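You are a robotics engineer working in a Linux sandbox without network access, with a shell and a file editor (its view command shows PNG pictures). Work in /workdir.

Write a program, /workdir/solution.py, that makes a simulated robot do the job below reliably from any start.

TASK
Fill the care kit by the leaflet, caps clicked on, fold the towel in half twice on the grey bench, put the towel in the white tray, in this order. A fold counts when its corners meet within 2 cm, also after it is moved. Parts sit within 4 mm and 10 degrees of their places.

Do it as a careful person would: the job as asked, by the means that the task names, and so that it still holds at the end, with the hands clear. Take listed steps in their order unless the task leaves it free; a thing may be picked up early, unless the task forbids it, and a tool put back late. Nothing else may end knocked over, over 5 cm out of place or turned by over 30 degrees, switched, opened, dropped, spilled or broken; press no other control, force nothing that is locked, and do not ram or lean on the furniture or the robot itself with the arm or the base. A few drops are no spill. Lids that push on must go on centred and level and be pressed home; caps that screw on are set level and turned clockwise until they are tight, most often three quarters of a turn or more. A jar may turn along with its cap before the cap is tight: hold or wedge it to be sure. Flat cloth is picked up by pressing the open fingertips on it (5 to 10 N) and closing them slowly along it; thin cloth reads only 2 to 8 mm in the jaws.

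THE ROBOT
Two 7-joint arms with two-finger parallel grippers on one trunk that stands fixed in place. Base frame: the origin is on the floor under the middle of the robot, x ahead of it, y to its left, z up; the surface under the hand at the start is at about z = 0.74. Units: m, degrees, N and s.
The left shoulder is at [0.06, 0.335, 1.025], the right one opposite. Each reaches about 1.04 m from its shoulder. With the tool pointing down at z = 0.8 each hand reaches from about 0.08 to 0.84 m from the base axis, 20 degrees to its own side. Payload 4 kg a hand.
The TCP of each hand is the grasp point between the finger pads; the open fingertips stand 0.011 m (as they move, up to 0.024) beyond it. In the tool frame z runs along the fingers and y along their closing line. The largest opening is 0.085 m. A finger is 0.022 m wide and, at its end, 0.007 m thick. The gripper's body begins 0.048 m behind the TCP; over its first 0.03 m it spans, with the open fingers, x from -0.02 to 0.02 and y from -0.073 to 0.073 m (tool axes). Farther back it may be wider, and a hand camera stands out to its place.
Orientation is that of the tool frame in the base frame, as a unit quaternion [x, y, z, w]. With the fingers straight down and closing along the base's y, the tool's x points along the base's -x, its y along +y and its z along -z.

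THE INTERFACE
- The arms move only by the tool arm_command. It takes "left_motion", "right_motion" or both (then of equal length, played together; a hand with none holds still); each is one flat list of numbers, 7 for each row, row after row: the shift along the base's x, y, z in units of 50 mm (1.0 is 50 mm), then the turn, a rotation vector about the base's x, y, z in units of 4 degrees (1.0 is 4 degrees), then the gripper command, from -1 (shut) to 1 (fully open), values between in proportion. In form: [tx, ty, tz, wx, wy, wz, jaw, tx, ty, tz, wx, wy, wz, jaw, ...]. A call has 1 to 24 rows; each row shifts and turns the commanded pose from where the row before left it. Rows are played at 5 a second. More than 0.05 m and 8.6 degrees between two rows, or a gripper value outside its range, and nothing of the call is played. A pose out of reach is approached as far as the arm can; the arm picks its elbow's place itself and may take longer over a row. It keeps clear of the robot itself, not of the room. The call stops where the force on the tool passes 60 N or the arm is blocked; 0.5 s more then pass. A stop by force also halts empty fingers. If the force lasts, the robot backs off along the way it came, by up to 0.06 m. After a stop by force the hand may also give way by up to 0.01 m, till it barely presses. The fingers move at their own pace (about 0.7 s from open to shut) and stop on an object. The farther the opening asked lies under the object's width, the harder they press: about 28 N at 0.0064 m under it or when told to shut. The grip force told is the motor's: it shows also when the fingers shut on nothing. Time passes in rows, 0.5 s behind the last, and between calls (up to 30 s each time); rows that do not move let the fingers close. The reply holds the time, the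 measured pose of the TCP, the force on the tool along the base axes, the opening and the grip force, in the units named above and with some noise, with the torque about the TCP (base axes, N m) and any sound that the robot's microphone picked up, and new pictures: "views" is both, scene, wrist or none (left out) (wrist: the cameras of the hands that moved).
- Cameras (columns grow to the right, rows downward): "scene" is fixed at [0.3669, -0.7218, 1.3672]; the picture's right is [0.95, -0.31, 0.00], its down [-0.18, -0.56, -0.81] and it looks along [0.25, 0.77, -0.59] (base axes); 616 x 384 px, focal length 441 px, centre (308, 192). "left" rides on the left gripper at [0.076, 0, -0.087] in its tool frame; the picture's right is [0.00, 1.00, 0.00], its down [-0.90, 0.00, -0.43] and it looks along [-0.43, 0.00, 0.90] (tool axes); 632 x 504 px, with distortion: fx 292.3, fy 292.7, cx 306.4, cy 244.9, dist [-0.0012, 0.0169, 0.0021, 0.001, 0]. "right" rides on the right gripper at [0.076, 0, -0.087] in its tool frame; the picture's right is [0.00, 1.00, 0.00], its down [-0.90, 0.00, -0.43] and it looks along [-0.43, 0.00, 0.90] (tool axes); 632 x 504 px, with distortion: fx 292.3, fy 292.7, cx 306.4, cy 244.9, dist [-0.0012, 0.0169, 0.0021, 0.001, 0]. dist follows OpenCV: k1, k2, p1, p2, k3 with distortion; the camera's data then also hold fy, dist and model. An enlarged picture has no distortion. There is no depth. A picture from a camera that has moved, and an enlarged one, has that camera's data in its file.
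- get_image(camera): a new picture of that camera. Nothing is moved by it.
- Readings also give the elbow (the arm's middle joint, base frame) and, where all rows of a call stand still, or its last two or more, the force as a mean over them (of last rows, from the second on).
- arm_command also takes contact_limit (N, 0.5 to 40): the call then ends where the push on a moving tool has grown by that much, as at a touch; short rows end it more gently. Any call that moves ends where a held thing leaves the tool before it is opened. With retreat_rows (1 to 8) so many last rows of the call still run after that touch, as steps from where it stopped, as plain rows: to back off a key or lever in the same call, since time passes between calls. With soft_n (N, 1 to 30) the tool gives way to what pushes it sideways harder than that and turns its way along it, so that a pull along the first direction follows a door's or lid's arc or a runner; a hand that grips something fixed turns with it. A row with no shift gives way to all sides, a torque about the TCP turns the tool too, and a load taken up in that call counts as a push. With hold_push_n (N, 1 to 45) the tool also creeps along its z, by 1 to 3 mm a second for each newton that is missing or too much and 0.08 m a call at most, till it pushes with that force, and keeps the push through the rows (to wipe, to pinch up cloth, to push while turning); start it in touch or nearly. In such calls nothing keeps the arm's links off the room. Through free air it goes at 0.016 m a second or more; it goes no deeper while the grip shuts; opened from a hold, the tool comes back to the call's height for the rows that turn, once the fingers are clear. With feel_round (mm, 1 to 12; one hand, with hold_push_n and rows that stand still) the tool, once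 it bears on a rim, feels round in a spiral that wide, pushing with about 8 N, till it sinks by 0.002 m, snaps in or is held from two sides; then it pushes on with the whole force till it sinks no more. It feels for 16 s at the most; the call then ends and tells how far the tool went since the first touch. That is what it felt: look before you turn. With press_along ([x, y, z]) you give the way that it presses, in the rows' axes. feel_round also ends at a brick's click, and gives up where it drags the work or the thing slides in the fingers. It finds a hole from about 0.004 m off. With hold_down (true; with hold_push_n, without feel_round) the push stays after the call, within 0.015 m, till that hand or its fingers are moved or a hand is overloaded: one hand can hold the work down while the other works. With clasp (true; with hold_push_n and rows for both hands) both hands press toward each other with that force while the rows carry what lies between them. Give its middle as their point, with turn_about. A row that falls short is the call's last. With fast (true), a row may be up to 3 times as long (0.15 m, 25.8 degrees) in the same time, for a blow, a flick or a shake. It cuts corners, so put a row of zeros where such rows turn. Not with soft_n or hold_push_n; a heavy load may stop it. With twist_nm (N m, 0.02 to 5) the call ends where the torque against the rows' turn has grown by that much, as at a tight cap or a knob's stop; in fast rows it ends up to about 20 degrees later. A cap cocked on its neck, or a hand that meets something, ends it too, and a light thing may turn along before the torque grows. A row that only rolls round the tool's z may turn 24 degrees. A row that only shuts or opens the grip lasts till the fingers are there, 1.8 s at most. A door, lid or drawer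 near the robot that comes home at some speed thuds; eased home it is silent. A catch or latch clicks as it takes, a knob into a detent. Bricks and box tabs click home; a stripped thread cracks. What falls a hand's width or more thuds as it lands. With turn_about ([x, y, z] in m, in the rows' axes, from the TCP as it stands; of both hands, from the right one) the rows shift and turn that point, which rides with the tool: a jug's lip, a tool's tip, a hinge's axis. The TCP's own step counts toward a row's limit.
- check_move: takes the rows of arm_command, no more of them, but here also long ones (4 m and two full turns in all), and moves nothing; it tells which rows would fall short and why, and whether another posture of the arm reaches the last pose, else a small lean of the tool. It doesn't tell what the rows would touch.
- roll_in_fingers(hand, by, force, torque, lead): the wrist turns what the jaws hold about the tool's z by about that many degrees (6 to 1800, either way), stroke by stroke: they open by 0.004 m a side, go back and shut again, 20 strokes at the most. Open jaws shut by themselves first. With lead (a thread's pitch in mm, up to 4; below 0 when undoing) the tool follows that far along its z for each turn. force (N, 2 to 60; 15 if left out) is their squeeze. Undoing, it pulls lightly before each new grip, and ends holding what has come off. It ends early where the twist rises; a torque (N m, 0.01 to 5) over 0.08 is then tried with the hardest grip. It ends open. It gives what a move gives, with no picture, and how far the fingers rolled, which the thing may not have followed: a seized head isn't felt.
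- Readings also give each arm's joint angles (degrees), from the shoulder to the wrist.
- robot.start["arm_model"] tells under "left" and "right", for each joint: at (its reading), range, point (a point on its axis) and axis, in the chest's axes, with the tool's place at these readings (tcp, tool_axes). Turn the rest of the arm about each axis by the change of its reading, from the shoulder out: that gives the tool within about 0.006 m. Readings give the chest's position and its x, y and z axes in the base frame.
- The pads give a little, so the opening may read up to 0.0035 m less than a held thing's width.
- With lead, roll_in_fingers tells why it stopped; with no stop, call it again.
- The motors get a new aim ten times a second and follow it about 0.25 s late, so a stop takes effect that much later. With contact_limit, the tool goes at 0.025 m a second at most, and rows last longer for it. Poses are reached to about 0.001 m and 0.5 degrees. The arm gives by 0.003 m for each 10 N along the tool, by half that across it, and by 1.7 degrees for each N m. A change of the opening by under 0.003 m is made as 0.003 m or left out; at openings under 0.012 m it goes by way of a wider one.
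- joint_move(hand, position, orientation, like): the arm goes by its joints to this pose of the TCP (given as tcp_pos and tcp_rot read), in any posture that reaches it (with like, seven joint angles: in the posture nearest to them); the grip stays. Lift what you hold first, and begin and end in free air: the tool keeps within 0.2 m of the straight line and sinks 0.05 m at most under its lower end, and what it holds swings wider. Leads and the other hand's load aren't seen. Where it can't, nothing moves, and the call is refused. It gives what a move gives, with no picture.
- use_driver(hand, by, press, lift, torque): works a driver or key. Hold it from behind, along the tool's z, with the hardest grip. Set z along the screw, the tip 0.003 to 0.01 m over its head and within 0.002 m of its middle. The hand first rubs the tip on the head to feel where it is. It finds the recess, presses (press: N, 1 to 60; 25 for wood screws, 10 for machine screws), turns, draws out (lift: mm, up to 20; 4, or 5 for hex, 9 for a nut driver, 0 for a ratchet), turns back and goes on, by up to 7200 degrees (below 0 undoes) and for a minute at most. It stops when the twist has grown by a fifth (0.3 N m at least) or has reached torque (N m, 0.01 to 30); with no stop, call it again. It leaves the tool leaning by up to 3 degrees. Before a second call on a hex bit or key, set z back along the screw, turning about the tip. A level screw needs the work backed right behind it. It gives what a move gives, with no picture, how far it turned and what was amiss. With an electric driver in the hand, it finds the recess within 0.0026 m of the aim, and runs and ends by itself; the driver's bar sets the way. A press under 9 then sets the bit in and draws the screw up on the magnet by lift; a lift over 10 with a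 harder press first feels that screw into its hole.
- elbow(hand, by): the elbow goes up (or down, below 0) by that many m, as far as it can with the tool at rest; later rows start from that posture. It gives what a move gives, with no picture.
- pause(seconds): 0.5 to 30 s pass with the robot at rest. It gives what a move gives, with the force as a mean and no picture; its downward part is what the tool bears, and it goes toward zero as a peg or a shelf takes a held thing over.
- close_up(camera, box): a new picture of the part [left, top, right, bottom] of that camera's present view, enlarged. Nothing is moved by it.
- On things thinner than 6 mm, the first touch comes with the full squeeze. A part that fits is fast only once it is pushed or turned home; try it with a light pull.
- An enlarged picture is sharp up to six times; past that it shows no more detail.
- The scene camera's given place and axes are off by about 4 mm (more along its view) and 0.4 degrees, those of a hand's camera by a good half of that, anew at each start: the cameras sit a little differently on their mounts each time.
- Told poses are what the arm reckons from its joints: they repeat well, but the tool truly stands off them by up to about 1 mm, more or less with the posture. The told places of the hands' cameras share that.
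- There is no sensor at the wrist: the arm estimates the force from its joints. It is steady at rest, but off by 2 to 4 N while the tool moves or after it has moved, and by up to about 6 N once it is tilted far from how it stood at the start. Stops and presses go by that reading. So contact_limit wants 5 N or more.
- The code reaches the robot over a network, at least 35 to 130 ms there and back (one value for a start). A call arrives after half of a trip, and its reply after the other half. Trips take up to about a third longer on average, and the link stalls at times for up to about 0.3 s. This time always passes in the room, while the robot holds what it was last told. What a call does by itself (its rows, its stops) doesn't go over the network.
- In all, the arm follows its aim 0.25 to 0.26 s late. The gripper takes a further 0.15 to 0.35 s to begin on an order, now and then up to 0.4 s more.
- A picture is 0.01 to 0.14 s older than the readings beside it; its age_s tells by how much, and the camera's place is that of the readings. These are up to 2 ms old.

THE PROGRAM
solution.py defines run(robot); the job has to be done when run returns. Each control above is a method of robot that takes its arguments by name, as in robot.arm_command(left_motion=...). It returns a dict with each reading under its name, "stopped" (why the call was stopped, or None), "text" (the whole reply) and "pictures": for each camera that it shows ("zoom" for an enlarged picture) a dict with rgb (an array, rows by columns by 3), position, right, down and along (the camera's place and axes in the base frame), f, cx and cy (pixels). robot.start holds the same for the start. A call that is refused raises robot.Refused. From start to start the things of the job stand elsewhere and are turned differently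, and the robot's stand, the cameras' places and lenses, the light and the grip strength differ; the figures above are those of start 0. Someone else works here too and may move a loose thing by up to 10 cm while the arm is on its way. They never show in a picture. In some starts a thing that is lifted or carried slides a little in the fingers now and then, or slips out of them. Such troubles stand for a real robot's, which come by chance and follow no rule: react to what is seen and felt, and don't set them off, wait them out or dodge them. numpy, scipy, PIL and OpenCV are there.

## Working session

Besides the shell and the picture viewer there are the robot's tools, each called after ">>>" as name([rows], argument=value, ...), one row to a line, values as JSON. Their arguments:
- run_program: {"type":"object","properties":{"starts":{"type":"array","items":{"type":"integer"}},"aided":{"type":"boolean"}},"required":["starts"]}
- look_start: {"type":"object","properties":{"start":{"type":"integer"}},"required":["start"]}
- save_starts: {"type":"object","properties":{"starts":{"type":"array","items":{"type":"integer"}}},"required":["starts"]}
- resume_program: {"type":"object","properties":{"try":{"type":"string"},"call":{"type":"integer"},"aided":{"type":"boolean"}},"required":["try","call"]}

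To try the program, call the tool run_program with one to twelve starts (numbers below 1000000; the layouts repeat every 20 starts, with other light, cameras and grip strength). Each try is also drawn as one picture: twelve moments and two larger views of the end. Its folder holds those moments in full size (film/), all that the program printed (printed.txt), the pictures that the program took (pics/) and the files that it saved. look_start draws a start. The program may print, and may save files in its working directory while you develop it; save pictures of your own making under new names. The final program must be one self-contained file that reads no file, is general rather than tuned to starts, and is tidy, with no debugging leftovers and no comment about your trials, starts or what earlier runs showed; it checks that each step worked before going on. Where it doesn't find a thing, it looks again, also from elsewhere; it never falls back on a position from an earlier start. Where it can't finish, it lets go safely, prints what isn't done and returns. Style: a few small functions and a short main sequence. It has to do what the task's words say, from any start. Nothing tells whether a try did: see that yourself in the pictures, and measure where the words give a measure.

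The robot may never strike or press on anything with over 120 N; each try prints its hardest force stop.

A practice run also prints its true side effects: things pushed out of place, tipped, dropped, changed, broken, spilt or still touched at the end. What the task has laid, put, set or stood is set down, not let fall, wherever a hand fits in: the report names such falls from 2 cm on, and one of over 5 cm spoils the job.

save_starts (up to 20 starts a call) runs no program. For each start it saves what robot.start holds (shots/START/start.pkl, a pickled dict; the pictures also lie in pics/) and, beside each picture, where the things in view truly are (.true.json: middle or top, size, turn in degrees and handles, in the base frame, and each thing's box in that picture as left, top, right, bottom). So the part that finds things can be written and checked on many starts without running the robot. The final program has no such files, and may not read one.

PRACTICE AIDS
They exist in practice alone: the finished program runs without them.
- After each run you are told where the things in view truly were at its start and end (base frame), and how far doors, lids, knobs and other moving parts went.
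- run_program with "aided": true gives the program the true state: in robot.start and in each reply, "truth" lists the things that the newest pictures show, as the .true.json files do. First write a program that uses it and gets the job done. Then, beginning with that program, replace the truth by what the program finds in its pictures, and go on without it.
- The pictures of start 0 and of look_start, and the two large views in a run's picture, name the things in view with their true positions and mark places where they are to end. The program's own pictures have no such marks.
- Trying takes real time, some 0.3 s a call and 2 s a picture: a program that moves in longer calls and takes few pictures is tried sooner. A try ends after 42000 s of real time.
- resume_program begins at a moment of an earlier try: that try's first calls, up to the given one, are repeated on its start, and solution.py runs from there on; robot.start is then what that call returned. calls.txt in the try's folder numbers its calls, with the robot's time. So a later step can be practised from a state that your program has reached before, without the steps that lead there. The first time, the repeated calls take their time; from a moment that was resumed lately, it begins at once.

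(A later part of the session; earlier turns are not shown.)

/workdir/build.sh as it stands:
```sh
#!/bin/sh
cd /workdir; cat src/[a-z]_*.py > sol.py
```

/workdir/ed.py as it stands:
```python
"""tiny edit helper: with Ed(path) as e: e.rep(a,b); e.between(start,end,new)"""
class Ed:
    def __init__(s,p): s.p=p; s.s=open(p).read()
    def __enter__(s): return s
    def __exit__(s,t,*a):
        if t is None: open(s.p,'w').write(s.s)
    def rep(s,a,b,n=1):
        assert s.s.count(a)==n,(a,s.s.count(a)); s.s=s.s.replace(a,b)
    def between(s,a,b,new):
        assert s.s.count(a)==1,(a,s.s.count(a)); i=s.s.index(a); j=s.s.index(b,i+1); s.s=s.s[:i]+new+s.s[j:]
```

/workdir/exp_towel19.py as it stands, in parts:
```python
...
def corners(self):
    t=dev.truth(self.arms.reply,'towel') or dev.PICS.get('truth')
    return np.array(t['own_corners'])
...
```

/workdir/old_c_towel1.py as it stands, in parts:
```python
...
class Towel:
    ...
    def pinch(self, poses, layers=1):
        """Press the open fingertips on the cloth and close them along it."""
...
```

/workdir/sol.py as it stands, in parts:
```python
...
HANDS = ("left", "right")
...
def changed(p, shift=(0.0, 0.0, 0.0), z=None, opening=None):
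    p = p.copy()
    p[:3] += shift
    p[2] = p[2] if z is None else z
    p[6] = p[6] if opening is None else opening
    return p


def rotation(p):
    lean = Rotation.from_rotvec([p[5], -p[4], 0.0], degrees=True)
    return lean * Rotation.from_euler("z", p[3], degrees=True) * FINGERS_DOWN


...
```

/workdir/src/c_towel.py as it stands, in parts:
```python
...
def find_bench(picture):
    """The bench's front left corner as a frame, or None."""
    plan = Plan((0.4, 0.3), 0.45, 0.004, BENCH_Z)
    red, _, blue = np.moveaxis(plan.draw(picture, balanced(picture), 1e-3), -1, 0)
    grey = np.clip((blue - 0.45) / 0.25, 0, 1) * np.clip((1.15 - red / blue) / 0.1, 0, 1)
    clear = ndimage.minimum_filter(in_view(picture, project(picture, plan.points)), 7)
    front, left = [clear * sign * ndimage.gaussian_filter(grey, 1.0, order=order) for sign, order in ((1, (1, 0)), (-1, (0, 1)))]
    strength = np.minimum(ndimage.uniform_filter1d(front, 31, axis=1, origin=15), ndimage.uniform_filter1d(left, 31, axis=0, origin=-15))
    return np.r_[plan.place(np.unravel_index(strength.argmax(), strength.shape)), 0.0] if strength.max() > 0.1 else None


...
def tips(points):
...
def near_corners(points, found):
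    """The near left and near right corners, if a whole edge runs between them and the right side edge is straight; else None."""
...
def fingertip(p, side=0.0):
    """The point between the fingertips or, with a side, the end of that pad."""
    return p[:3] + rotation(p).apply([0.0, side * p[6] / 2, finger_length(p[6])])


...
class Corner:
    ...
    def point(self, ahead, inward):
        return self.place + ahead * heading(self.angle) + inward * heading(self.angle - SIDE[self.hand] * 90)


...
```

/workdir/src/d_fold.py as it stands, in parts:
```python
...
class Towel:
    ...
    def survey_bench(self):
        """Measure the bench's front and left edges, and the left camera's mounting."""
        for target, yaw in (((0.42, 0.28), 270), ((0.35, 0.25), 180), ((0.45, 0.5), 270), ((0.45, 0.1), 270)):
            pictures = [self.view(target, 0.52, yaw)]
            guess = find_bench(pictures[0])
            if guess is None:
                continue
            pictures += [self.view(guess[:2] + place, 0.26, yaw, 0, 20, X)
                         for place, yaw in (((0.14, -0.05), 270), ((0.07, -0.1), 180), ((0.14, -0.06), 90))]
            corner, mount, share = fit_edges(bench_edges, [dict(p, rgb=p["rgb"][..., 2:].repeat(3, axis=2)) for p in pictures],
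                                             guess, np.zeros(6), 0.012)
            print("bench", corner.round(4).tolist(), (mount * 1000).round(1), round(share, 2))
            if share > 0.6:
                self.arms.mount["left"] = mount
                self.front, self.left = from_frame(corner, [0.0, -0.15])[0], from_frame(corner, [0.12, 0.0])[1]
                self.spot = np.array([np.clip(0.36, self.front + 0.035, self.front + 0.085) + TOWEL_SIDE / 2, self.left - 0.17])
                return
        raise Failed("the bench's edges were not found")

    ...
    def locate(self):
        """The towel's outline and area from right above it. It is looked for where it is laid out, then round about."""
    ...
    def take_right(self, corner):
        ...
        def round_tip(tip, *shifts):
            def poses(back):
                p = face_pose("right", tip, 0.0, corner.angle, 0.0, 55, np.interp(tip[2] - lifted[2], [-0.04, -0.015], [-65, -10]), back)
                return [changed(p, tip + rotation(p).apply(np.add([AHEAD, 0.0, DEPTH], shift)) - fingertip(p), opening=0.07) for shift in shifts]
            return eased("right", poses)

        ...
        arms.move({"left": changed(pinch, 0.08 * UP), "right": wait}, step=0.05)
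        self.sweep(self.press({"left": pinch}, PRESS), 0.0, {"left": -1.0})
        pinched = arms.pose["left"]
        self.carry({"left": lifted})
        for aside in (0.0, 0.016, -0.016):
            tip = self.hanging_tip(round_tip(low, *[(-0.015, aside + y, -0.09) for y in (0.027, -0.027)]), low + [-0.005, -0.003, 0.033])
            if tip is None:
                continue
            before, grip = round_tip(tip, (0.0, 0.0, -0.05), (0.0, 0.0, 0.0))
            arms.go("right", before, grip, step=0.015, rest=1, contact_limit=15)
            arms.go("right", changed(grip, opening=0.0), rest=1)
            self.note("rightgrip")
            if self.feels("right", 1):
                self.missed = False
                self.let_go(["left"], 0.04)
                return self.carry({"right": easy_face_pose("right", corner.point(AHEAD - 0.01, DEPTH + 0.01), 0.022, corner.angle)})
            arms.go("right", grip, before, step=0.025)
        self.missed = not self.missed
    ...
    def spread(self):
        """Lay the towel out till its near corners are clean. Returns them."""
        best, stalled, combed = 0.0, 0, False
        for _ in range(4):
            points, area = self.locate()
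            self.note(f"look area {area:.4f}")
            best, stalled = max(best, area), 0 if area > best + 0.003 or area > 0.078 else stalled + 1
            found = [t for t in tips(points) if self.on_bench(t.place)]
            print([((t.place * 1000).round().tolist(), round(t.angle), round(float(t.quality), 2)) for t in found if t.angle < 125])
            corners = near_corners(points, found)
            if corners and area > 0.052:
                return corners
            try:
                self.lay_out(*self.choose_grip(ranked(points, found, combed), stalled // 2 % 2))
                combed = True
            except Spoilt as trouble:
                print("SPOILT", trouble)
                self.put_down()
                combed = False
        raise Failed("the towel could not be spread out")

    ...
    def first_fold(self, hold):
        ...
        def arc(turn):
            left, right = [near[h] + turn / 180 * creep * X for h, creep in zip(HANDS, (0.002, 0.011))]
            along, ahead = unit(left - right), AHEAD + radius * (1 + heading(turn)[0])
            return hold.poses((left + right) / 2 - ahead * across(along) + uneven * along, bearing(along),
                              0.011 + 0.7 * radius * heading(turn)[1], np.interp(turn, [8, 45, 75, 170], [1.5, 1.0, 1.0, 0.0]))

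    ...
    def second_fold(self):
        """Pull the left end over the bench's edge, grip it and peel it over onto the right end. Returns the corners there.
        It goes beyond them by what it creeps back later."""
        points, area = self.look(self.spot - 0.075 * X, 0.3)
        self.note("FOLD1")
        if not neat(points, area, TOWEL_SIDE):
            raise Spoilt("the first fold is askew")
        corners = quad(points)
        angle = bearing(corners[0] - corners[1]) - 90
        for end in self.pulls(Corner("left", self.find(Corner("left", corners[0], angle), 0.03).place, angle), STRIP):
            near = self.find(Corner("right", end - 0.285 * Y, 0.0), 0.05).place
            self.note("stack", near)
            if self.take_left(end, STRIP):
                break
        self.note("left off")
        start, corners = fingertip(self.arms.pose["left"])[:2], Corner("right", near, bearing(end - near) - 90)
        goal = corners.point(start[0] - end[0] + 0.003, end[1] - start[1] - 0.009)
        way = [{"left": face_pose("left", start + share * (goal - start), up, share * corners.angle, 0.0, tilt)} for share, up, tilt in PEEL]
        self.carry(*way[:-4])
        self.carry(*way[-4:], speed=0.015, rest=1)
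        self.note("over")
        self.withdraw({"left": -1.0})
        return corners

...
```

```bash
cd /workdir; python3 - <<'E'
from ed import Ed
with Ed('src/c_towel.py') as e:
    e.rep("if strength.max() > 0.1 else None","if strength.max() > 0.15 else None")
with Ed('src/d_fold.py') as e:
    e.rep("((0.45, 0.5), 270), ((0.45, 0.1), 270))","((0.45, 0.1), 270), ((0.45, 0.45), 270))")
    e.rep("goal = corners.point(start[0] - end[0] + 0.003, end[1] - start[1] - 0.009)","goal = corners.point(start[0] - end[0] + 0.001, end[1] - start[1] - 0.0065)")
    e.rep("zip(HANDS, (0.002, 0.011))","zip(HANDS, (0.002, 0.01))")
    e.rep("""        If that fails, the edge is set down again; the next try leaves a flap of another length.\"\"\"""",
          """        Its far finger keeps short of the cloth beyond the pinch. If that fails, the edge is set down again;
        the next try leaves a flap of another length.\"\"\"""")
    e.rep("""            before, grip = round_tip(tip, (0.0, 0.0, -0.05), (0.0, 0.0, 0.0))
""","""            narrower = np.clip((tip - fingertip(lifted)) @ rotation(wait).apply([0.0, 1.0, 0.0]) + 0.005, 0.0, 0.02)
            before, grip = [changed(p, opening=p[6] - narrower) for p in round_tip(tip, *[(0.0, -narrower / 2, z) for z in (-0.05, 0.0)])]
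""")
    e.rep("""        for _ in range(4):
            points, area = self.locate()""","""        for _ in range(7):
            points, area = self.locate()""")
    e.rep("""            corners = near_corners(points, found)
""","""            corners = near_corners(points, tips(points))
""")
E
./build.sh; python3 - <<'E'
import glob,cv2,numpy as np,json
T=[]
for r in ('061_start267','061_start276','060_start244'):
    F=sorted(glob.glob(f'runs/{r}/pics/*_right.png'))[-6:]
    T.append(np.hstack([cv2.imread(f)[0:330,110:520] for f in (F[0],F[1],F[2],F[4])]))
cv2.imwrite('viz/a.png',np.vstack(T))
E
ls runs/061_start267; grep -h "left the tool" -A14 runs/061_start276/log.txt | cut -c1-200
```

```text
calls.txt
film
film.png
joints.jsonl
log.txt
pics
printed.txt
solution.py
!! stopped in row 9 (right hand): the held thing left the tool; the commanded pose is now the measured one {'right': [0.574, -0.347, 0.817, 85.257, 0.0, 0.0, 0.013]}
  MOVED purple lens brush [0.521, -0.308, 0.772] [0.53, -0.271, 0.754] -130.0 106.0 90 t 114.4 tcp [0.5312, -0.3191, 0.8176]
  MOVED purple lens brush [0.53, -0.271, 0.754] [0.528, -0.261, 0.754] 106.0 106.0 90 t 115.8 tcp [0.5313, -0.3192, 0.8778]
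survey [0.5385, -0.288, 211.8726] [ 0.5 -2.6  1.   2.5 -0.6  0. ] 0.96
  found orange lid [0.471, 0.02, 0.095]
  found brush [0.006, 0.003, 0.003]
  found grease pot [0.192, 0.001, 0.001]
  found purple cap [0.461, 0.039, 0.111]
  found green cap [0.513, 0.194, 0.007]
  found blue cap [0.437, 0.26, 0.02]
brush
survey [0.5387, -0.288, 211.8201] [ 0.6 -3.6  0.7 -0.6 -0.8  0.2] 0.95
  found orange lid [0.464, 0.078, 0.016]
  found brush [0.012, 0.003, 0.005]
  found grease pot [0.109, 0.003, 0.004]
```

View /workdir/viz/a.png

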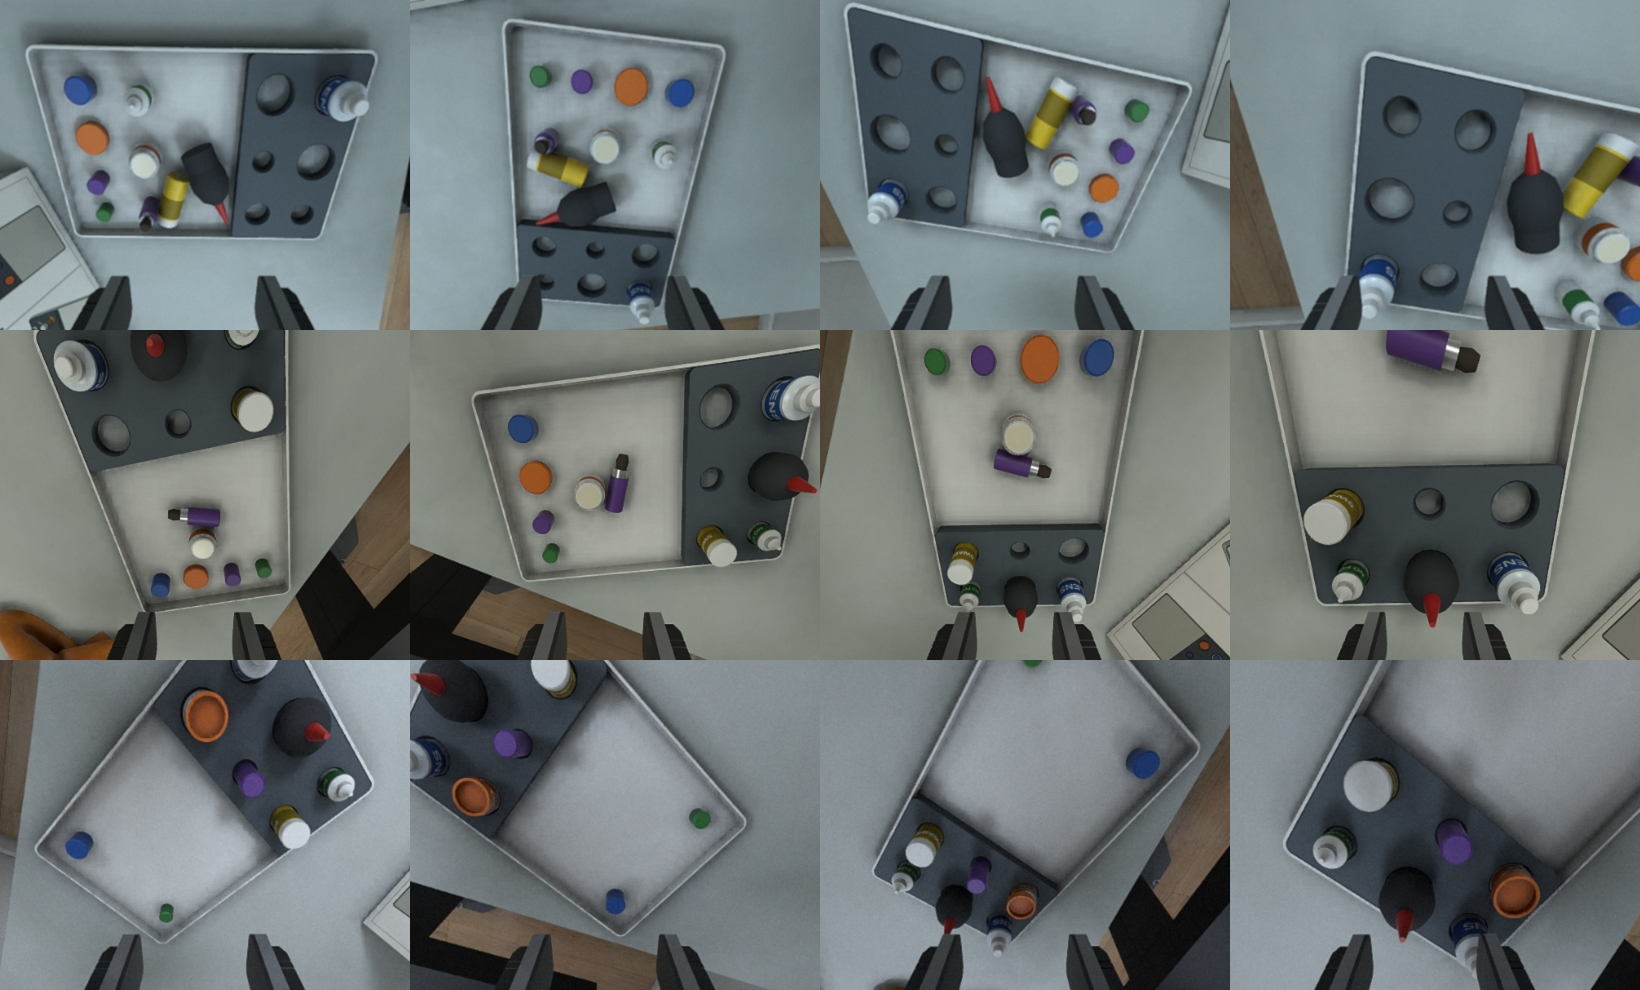

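```bash
cd /workdir; wc -l src/*; cat src/a_base.py
```

```text
  384 src/a_base.py
  501 src/b_kit.py
  291 src/c_towel.py
  595 src/d_fold.py
   34 src/e_main.py
 1805 total
"""Fill the care kit, fold the towel twice and lay it in the tray."""
import collections
import itertools

import cv2
import numpy as np
from scipy import ndimage
from scipy.optimize import least_squares
from scipy.spatial.transform import Rotation

HANDS = ("left", "right")
SIDE = {"left": 1.0, "right": -1.0}
SHOULDER = {"left": np.array([0.06, 0.335, 1.025]), "right": np.array([0.06, -0.335, 1.025])}
WRIST_TO_TCP = 0.31
ARM_FOLDED, ARM_REACH = 0.262, 0.715
UPPER_ARM, FOREARM = 0.42, 0.315
OPEN = 0.085
BENCH_Z = 0.74
CAMERA_IN_TOOL = np.array([0.076, 0.0, -0.087])
CAMERA_PITCH = 25.5
UP = np.array([0.0, 0.0, 1.0])
FINGERS_DOWN = Rotation.from_quat([0.0, 1.0, 0.0, 0.0])
FELL_SHORT = "the arm fell short"
STEPS = ("fill the kit", "fold the towel twice", "put the towel in the tray")


class Failed(Exception):
    """A step of the job cannot be finished."""


# ---------------------------------------------------------------- geometry

def unit(v):
    return np.asarray(v, float) / max(np.linalg.norm(v), 1e-9)


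def heading(degrees):
    return np.array([np.cos(np.radians(degrees)), np.sin(np.radians(degrees))])


def bearing(v):
    return float(np.degrees(np.arctan2(v[1], v[0])))


def wrap(degrees):
    return (degrees + 180.0) % 360.0 - 180.0


def across(v):
    return np.array([-v[1], v[0]])


def from_frame(frame, xy):
    """Base-frame places of points that are given in a frame (x, y, yaw)."""
    xy = np.asarray(xy, float)
    return frame[:2] + xy[..., :1] * heading(frame[2]) + xy[..., 1:2] * heading(frame[2] + 90)


def to_frame(frame, xy):
    return (np.asarray(xy)[..., :2] - frame[:2]) @ np.array([heading(frame[2]), heading(frame[2] + 90)]).T


def at_height(xy, z):
    xy = np.asarray(xy, float)[..., :2]
    return np.concatenate([xy, np.broadcast_to(z, xy.shape[:-1])[..., None]], axis=-1)


# ---------------------------------------------------------------- motion
# A pose is [x, y, z, yaw, lean x, lean y, opening]. The yaw is not wrapped, so that it also
# says which way round the wrist turns; at 180 the camera is on the far side of the hand.
# The lean is the horizontal direction, in degrees, that the fingers point to.

def pose(position, yaw, lean=(0.0, 0.0), opening=OPEN):
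    return np.array([*position, yaw, *lean, opening], float)


def changed(p, shift=(0.0, 0.0, 0.0), z=None, opening=None):
    p = p.copy()
    p[:3] += shift
    p[2] = p[2] if z is None else z
    p[6] = p[6] if opening is None else opening
    return p


def rotation(p):
    lean = Rotation.from_rotvec([p[5], -p[4], 0.0], degrees=True)
    return lean * Rotation.from_euler("z", p[3], degrees=True) * FINGERS_DOWN


def finger_length(opening):
    """How far the fingertips stand beyond the TCP; the linkage pushes them out as it shuts."""
    return np.sqrt(0.0575 ** 2 - (opening / 2 - 0.0055) ** 2) - 0.033


def easy_yaw(hand, xy):
    """The yaw at which the last joint is in the middle of its range."""
    return 180.0 + bearing(np.asarray(xy)[:2] - SHOULDER[hand][:2])


def stretch(hand, p, shifts=0.0):
    """Distance from the shoulder to the wrist, also with the pose shifted."""
    return np.linalg.norm(p[:3] + shifts - WRIST_TO_TCP * rotation(p).apply(UP) - SHOULDER[hand], axis=-1)


def at_ease(hand, p):
    """Whether the arm reaches a pose without standing its upper arm on end."""
    return ARM_FOLDED + 0.01 < stretch(hand, p) < ARM_REACH and stretch(hand, p, -UPPER_ARM * UP) > FOREARM + 0.03


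def within_reach(hand, p, outward=None):
    """The pose, with the fingers leant away from the shoulder or toward it as far as the arm needs."""
    p = p.copy()
    outward = unit(p[:2] - SHOULDER[hand][:2]) if outward is None else outward
    for _ in range(45):
        p[4:6] += outward * (int(stretch(hand, p) > ARM_REACH) - int(stretch(hand, p) < ARM_FOLDED))
    return p


def rows(start, path):
    """The rows of arm_command that lead from a pose through the poses of a path."""
    numbers = []
    for last, p in zip([start, *path], path):
        turn = (rotation(p) * rotation(last).inv()).as_rotvec(degrees=True)
        numbers += [*(p[:3] - last[:3]) / 0.05, *turn / 4, np.clip(2 * p[6] / OPEN - 1, -1, 1)]
    return [float(v) for v in numbers]


class Arms:
    """Keeps the commanded pose of both hands and turns poses into rows."""

    def __init__(self, robot):
        self.robot = robot
        self.reply = robot.start
        self.pose = {}
        self.mount = {hand: np.zeros(6) for hand in HANDS}
        for hand in HANDS:
            yaw = easy_yaw(hand, self.position(hand)) - SIDE[hand] * self.reply[hand + "_joint angles"][6]
            self.pose[hand] = pose(self.position(hand), yaw, opening=min(self.width(hand), OPEN))
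            self.sync(hand)

    def position(self, hand):
        return np.array(self.reply[hand + "_tcp_pos"])

    def force(self, hand):
        return np.array(self.reply[hand + "_force"])

    def width(self, hand):
        return self.reply[hand + "_gripper_width"]

    def sync(self, hand):
        """Take the measured pose as the commanded one."""
        old = self.pose[hand]
        turn = Rotation.from_quat(self.reply[hand + "_tcp_rot"])
        along = turn.apply(UP)
        lean = unit(along[:2]) * np.degrees(np.arccos(min(-along[2], 1.0)))
        rest = rotation(pose(UP, 0.0, lean)).inv() * turn
        yaw = -bearing(rest.apply([1.0, 0.0, 0.0]))
        self.pose[hand] = pose(self.position(hand), old[3] + wrap(yaw - old[3]), lean, old[6])

    def send(self, paths, options):
        """One call with a pose a row for each hand in paths. Returns why it did not get to their end, if so."""
        self.reply = self.robot.arm_command(**{h + "_motion": rows(self.pose[h], path) for h, path in paths.items()}, **options)
        self.pose.update({h: path[-1].copy() for h, path in paths.items()})
        why = self.reply["stopped"] or (FELL_SHORT if any(map(self.astray, paths)) else None)
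        for hand in paths if why else ():
            self.sync(hand)
        return why

    def play(self, paths, **options):
        """Play paths of any length; an arm that falls short gets a second try."""
        for first in range(0, len(next(iter(paths.values()))), 24):
            part = {h: path[first:first + 24] for h, path in paths.items()}
            why = self.send(part, options)
            if why == FELL_SHORT:
                print("   short", {h: ((self.pose[h] - path[-1])[:6] * [1000, 1000, 1000, 1, 1, 1]).round().tolist() for h, path in part.items()})
                again = self.lines([{h: path[-1] for h, path in part.items()}], 0.03, 2)
                why = self.send({h: path[:24] for h, path in again.items()}, options)
            if why:
                return why
        return None

    def astray(self, hand):
        """Whether the hand is off its commanded pose without pressing on something."""
        turn = Rotation.from_quat(self.reply[hand + "_tcp_rot"]) * rotation(self.pose[hand]).inv()
        off = np.linalg.norm(self.position(hand) - self.pose[hand][:3]) > 0.008 or turn.magnitude() > np.radians(6)
        return off and np.linalg.norm(self.force(hand)) < 9

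    def lines(self, goals, step, rest):
        """Paths that go straight through the goals, each a dict of poses by hand, then stand for rest rows."""
        paths = {hand: [self.pose[hand]] for hand in goals[0]}
        for goal in goals:
            spans = [np.abs(goal[hand] - path[-1]) for hand, path in paths.items()]
            count = max(max(np.linalg.norm(s[:3]) / step, (s[3] + np.linalg.norm(s[4:6])) / 8.4) for s in spans)
            for hand, path in paths.items():
                path += list(np.linspace(path[-1], goal[hand], max(int(np.ceil(count - 1e-6)), 1) + 1)[1:])
        return {hand: path[1:] + path[-1:] * rest for hand, path in paths.items()}

    def move(self, *goals, step=0.04, rest=0, **options):
        return self.play(self.lines(goals, step, rest), **options)

    def go(self, hand, *poses, **options):
        return self.move(*[{hand: p} for p in poses], **options)

    def reaches(self, *goals):
        """Whether the hands could go straight through the goals, eight at the most."""
        motions = {}
        for hand in goals[0]:
            nodes = [self.pose[hand]] + [goal[hand] for goal in goals]
            motions[hand + "_motion"] = rows(nodes[0], [p for a, b in zip(nodes, nodes[1:]) for p in np.linspace(a, b, 4)[1:]])
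        try:
            self.checked = self.robot.check_move(**motions)["text"]
            return "short" not in self.checked
        except self.robot.Refused:
            return False

    def twisted(self, hand):
        """Whether the arm has wound itself round its shoulder or has turned its wrist over."""
        joints, p = self.reply[hand + "_joint angles"], self.pose[hand]
        toward = -SIDE[hand] * bearing(p[:3] - WRIST_TO_TCP * rotation(p).apply(UP) - SHOULDER[hand])
        return joints[1] < 0 or abs(joints[0] - toward) > 75 or joints[5] < 0

    def untwist(self, hand, p=None):
        """If the arm is twisted, go by its joints to a pose, or to the present one, in the usual posture."""
        if not self.twisted(hand):
            return
        p = self.pose[hand] if p is None else p
        wrist = p[:3] - WRIST_TO_TCP * rotation(p).apply(UP)
        like = [-SIDE[hand] * bearing(wrist - SHOULDER[hand]) - 15, 25, -25, 100, 10, 60, SIDE[hand] * (easy_yaw(hand, wrist) - p[3])]
        print("untwist", hand, self.reply[hand + "_joint angles"])
        try:
            self.reply = self.robot.joint_move(hand=hand, position=p[:3].tolist(), orientation=rotation(p).as_quat().tolist(),
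                                               like=[float(np.clip(j, -170, 170)) for j in like])
        except self.robot.Refused as why:
            print("   now refused", why)
            return
        print("   now", self.reply[hand + "_joint angles"], self.reply["t"])
        self.pose[hand] = changed(p, opening=self.pose[hand][6])
        self.sync(hand)

    def seen(self, hand):
        """The hand's picture from the end of the last move."""
        picture = self.reply.get("pictures", {}).get(hand) or self.robot.get_image(camera=hand)["pictures"][hand]
        return remounted(picture, self.mount[hand])

    def close_up(self, hand, picture, point, half):
        """An enlarged picture of what lies within half of a point in the hand's present picture."""
        size = np.clip(half * picture["f"] / np.linalg.norm(point - picture["position"]), 40, 200) * np.array([1.25, 1.0])
        middle = np.clip(project(picture, point), size, picture["rgb"].shape[1::-1] - size)
        reply = self.robot.close_up(camera=hand, box=[int(v) for v in (*middle - size, *middle + size)])
        return remounted(reply["pictures"]["zoom"], self.mount[hand])


# ---------------------------------------------------------------- pictures

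def project(picture, points):
    """Pixels of points in the base frame."""
    d = np.asarray(points, float) - picture["position"]
    depth = np.maximum(d @ picture["along"], 1e-3)
    x, y = d @ picture["right"] / depth, d @ picture["down"] / depth
    if "dist" in picture:
        k1, k2, p1, p2, k3 = picture["dist"]
        r2 = np.minimum(x * x + y * y, 4.0)
        gain = 1 + r2 * (k1 + r2 * (k2 + r2 * k3))
        x, y = (x * gain + 2 * p1 * x * y + p2 * (r2 + 2 * x * x),
                y * gain + p1 * (r2 + 2 * y * y) + 2 * p2 * x * y)
    return np.stack([picture["cx"] + picture["f"] * x, picture["cy"] + picture.get("fy", picture["f"]) * y], axis=-1)


def triangulate(pictures, pixels, guess):
    """The point that is seen at a pixel of each picture, and by how much the lines of sight miss it."""
    def misses(point):
        return np.concatenate([(project(p, point) - pixel) / p["f"] * np.linalg.norm(guess - p["position"]) for p, pixel in zip(pictures, pixels)])

    fit = least_squares(misses, guess, method="lm")
    return fit.x, np.abs(fit.fun).max()


def sample(image, pixels, outside=0.0):
    """Values of an image at pixels (rows by columns by 2) that count from the picture's corner."""
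    pixels = (pixels - 0.5).astype(np.float32)
    return cv2.remap(image, pixels[..., 0], pixels[..., 1], cv2.INTER_LINEAR,
                     borderMode=cv2.BORDER_CONSTANT, borderValue=[outside] * 4)


class Plan:
    """A square grid on a level plane; the first index runs along x, the second along y."""

    def __init__(self, centre, half, cell, z):
        self.cell, self.z = cell, z
        self.size = 2 * int(round(half / cell)) + 1
        self.origin = np.asarray(centre, float)[:2] - cell * (self.size // 2)
        self.points = at_height(self.place(np.moveaxis(np.indices((self.size, self.size)), 0, -1)), z)

    def place(self, index):
        return self.origin + self.cell * np.asarray(index)

    def index(self, xy):
        return (np.asarray(xy)[..., :2] - self.origin) / self.cell

    def draw(self, picture, image, outside=0.0):
        return sample(image, project(picture, self.points), outside)


def remounted(picture, mount):
    """The picture with its camera shifted and turned in its own axes."""
    axes = np.array([picture["right"], picture["down"], picture["along"]])
    right, down, along = Rotation.from_rotvec(mount[3:]).as_matrix().T @ axes
    return dict(picture, position=picture["position"] + mount[:3] @ axes, right=right, down=down, along=along)


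def in_view(picture, pixels):
    """Which pixels lie in the picture and clear of the fingers."""
    rows, columns = picture["rgb"].shape[:2]
    fingers = (pixels[..., 1] > picture["cy"] + 25) & ("dist" in picture)
    return (pixels > 2).all(axis=-1) & (pixels < [columns - 2, rows - 2]).all(axis=-1) & ~fingers


def steps_seen(picture, frame, model, reach):
    """Where the steps from dark to light of a model (rows of x, y, z and the way to the light side) are seen:
    model points, pixels and normals in m a pixel. Also how many of the model's points were in view."""
    model = np.array(model)
    points = at_height(from_frame(frame, model), model[:, 2])
    outward = at_height(from_frame(frame * [0, 0, 1], model[:, 3:]), 0.0)
    offsets = np.linspace(-reach, reach, 41)
    lines = project(picture, points[:, None] + offsets[:, None] * outward[:, None])
    rise = np.gradient(sample(cv2.GaussianBlur(picture["rgb"].mean(axis=2), (0, 0), 0.7), lines), offsets, axis=1)
    peak = rise.argmax(axis=1)
    weight = np.maximum(rise - 0.5 * rise.max(axis=1, keepdims=True), 0) * (np.abs(offsets - offsets[peak, None]) < 0.0015)
    found = points + outward * (weight @ offsets / (weight.sum(axis=1) + 1e-9))[:, None]
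    pixels = project(picture, found)
    tangent = project(picture, found + 0.001 * np.cross(outward, UP)) - pixels
    scale = np.linalg.norm(found - picture["position"], axis=1) / picture["f"] / (np.linalg.norm(tangent, axis=1) + 1e-9)
    visible = in_view(picture, lines).all(axis=1)
    seen = visible & (peak > 1) & (peak < 39) & (rise.max(axis=1) > 12 * np.percentile(picture["rgb"][::8, ::8], 80))
    return model[seen, :3], pixels[seen], (tangent[:, ::-1] * [-1, 1] * scale[:, None])[seen], visible.sum()


def fit_edges(model_of, pictures, frame, mount, reach):
    """The frame of a thing with straight edges, the camera's mounting error (refined only from
    several pictures), and the share of the edges in view that agree with them."""
    steps = np.diag([0.001, 0.001, 0.4, 0.001, 0.001, 0.001, 0.003, 0.003, 0.003])[:9 if len(pictures) > 1 else 3]
    state = np.r_[frame, mount]
    for width in (reach, max(reach / 2, 0.003), 0.003, 0.002):
        edges = [steps_seen(remounted(p, state[3:]), state[:3], model_of(state[:3], p["position"]), width) for p in pictures]

        def gaps(trial):
            return 1000 * np.concatenate([
                ((project(remounted(picture, trial[3:]), at_height(from_frame(trial, model), model[:, 2])) - pixels) * normals).sum(axis=1)
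                for picture, (model, pixels, normals, _) in zip(pictures, edges)])

        def misfit(change):
            trial, soft = state + change @ steps, 200 * width
            return np.r_[soft * np.arctan(gaps(trial) / soft), 0.2 * change[:3], 500 * trial[3:6], 400 * trial[6:]]

        state = state + least_squares(misfit, np.zeros(len(steps)), max_nfev=15).x @ steps
    return state[:3], state[3:], np.sum(np.abs(gaps(state)) < 1.5) / (sum(edge[3] for edge in edges) + 15)


def bench_colour(picture):
    """The colour of the commonest plain, nearly grey surface in a picture."""
    rgb = cv2.GaussianBlur(picture["rgb"].astype(np.float32), (0, 0), 2)[::4, ::4].reshape(-1, 3) + 4
    tint = np.log(rgb[:, [0, 2]] / rgb[:, [1]])
    grey = (np.abs(tint).max(axis=1) < 0.28) & (rgb[:, 1] > 0.5 * np.percentile(rgb[:, 1], 90))
    if grey.sum() < 50:
        return np.full(3, 160.0)
    votes, *edges = np.histogram2d(*tint[grey].T, bins=56, range=[[-0.28, 0.28]] * 2)
    peak = np.unravel_index(ndimage.gaussian_filter(votes, 1.0).argmax(), votes.shape)
    mode = np.array([edge[k] + 0.005 for edge, k in zip(edges, peak)])
    return np.median(rgb[grey & (np.abs(tint - mode).max(axis=1) < 0.04)], axis=0)


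def balanced(picture, white=None, blur=0.8):
    """The picture's colours relative to the bench's."""
    rgb = cv2.GaussianBlur(picture["rgb"].astype(np.float32), (0, 0), blur) + 4
    return (rgb / (bench_colour(picture) if white is None else white)).astype(np.float32)


def view_pose(hand, target, distance, yaw, lean=0.0, off_axis=0.0, opening=OPEN):
    """A pose whose camera has the target off_axis degrees above the middle of its picture.
    The fingers lean toward the camera's side by lean degrees."""
    p = pose(UP, yaw, -lean * heading(yaw), opening)
    angle = np.radians(CAMERA_PITCH - off_axis)
    p[:3] = target - rotation(p).apply(CAMERA_IN_TOOL + distance * np.array([-np.sin(angle), 0.0, np.cos(angle)]))
    return p
```

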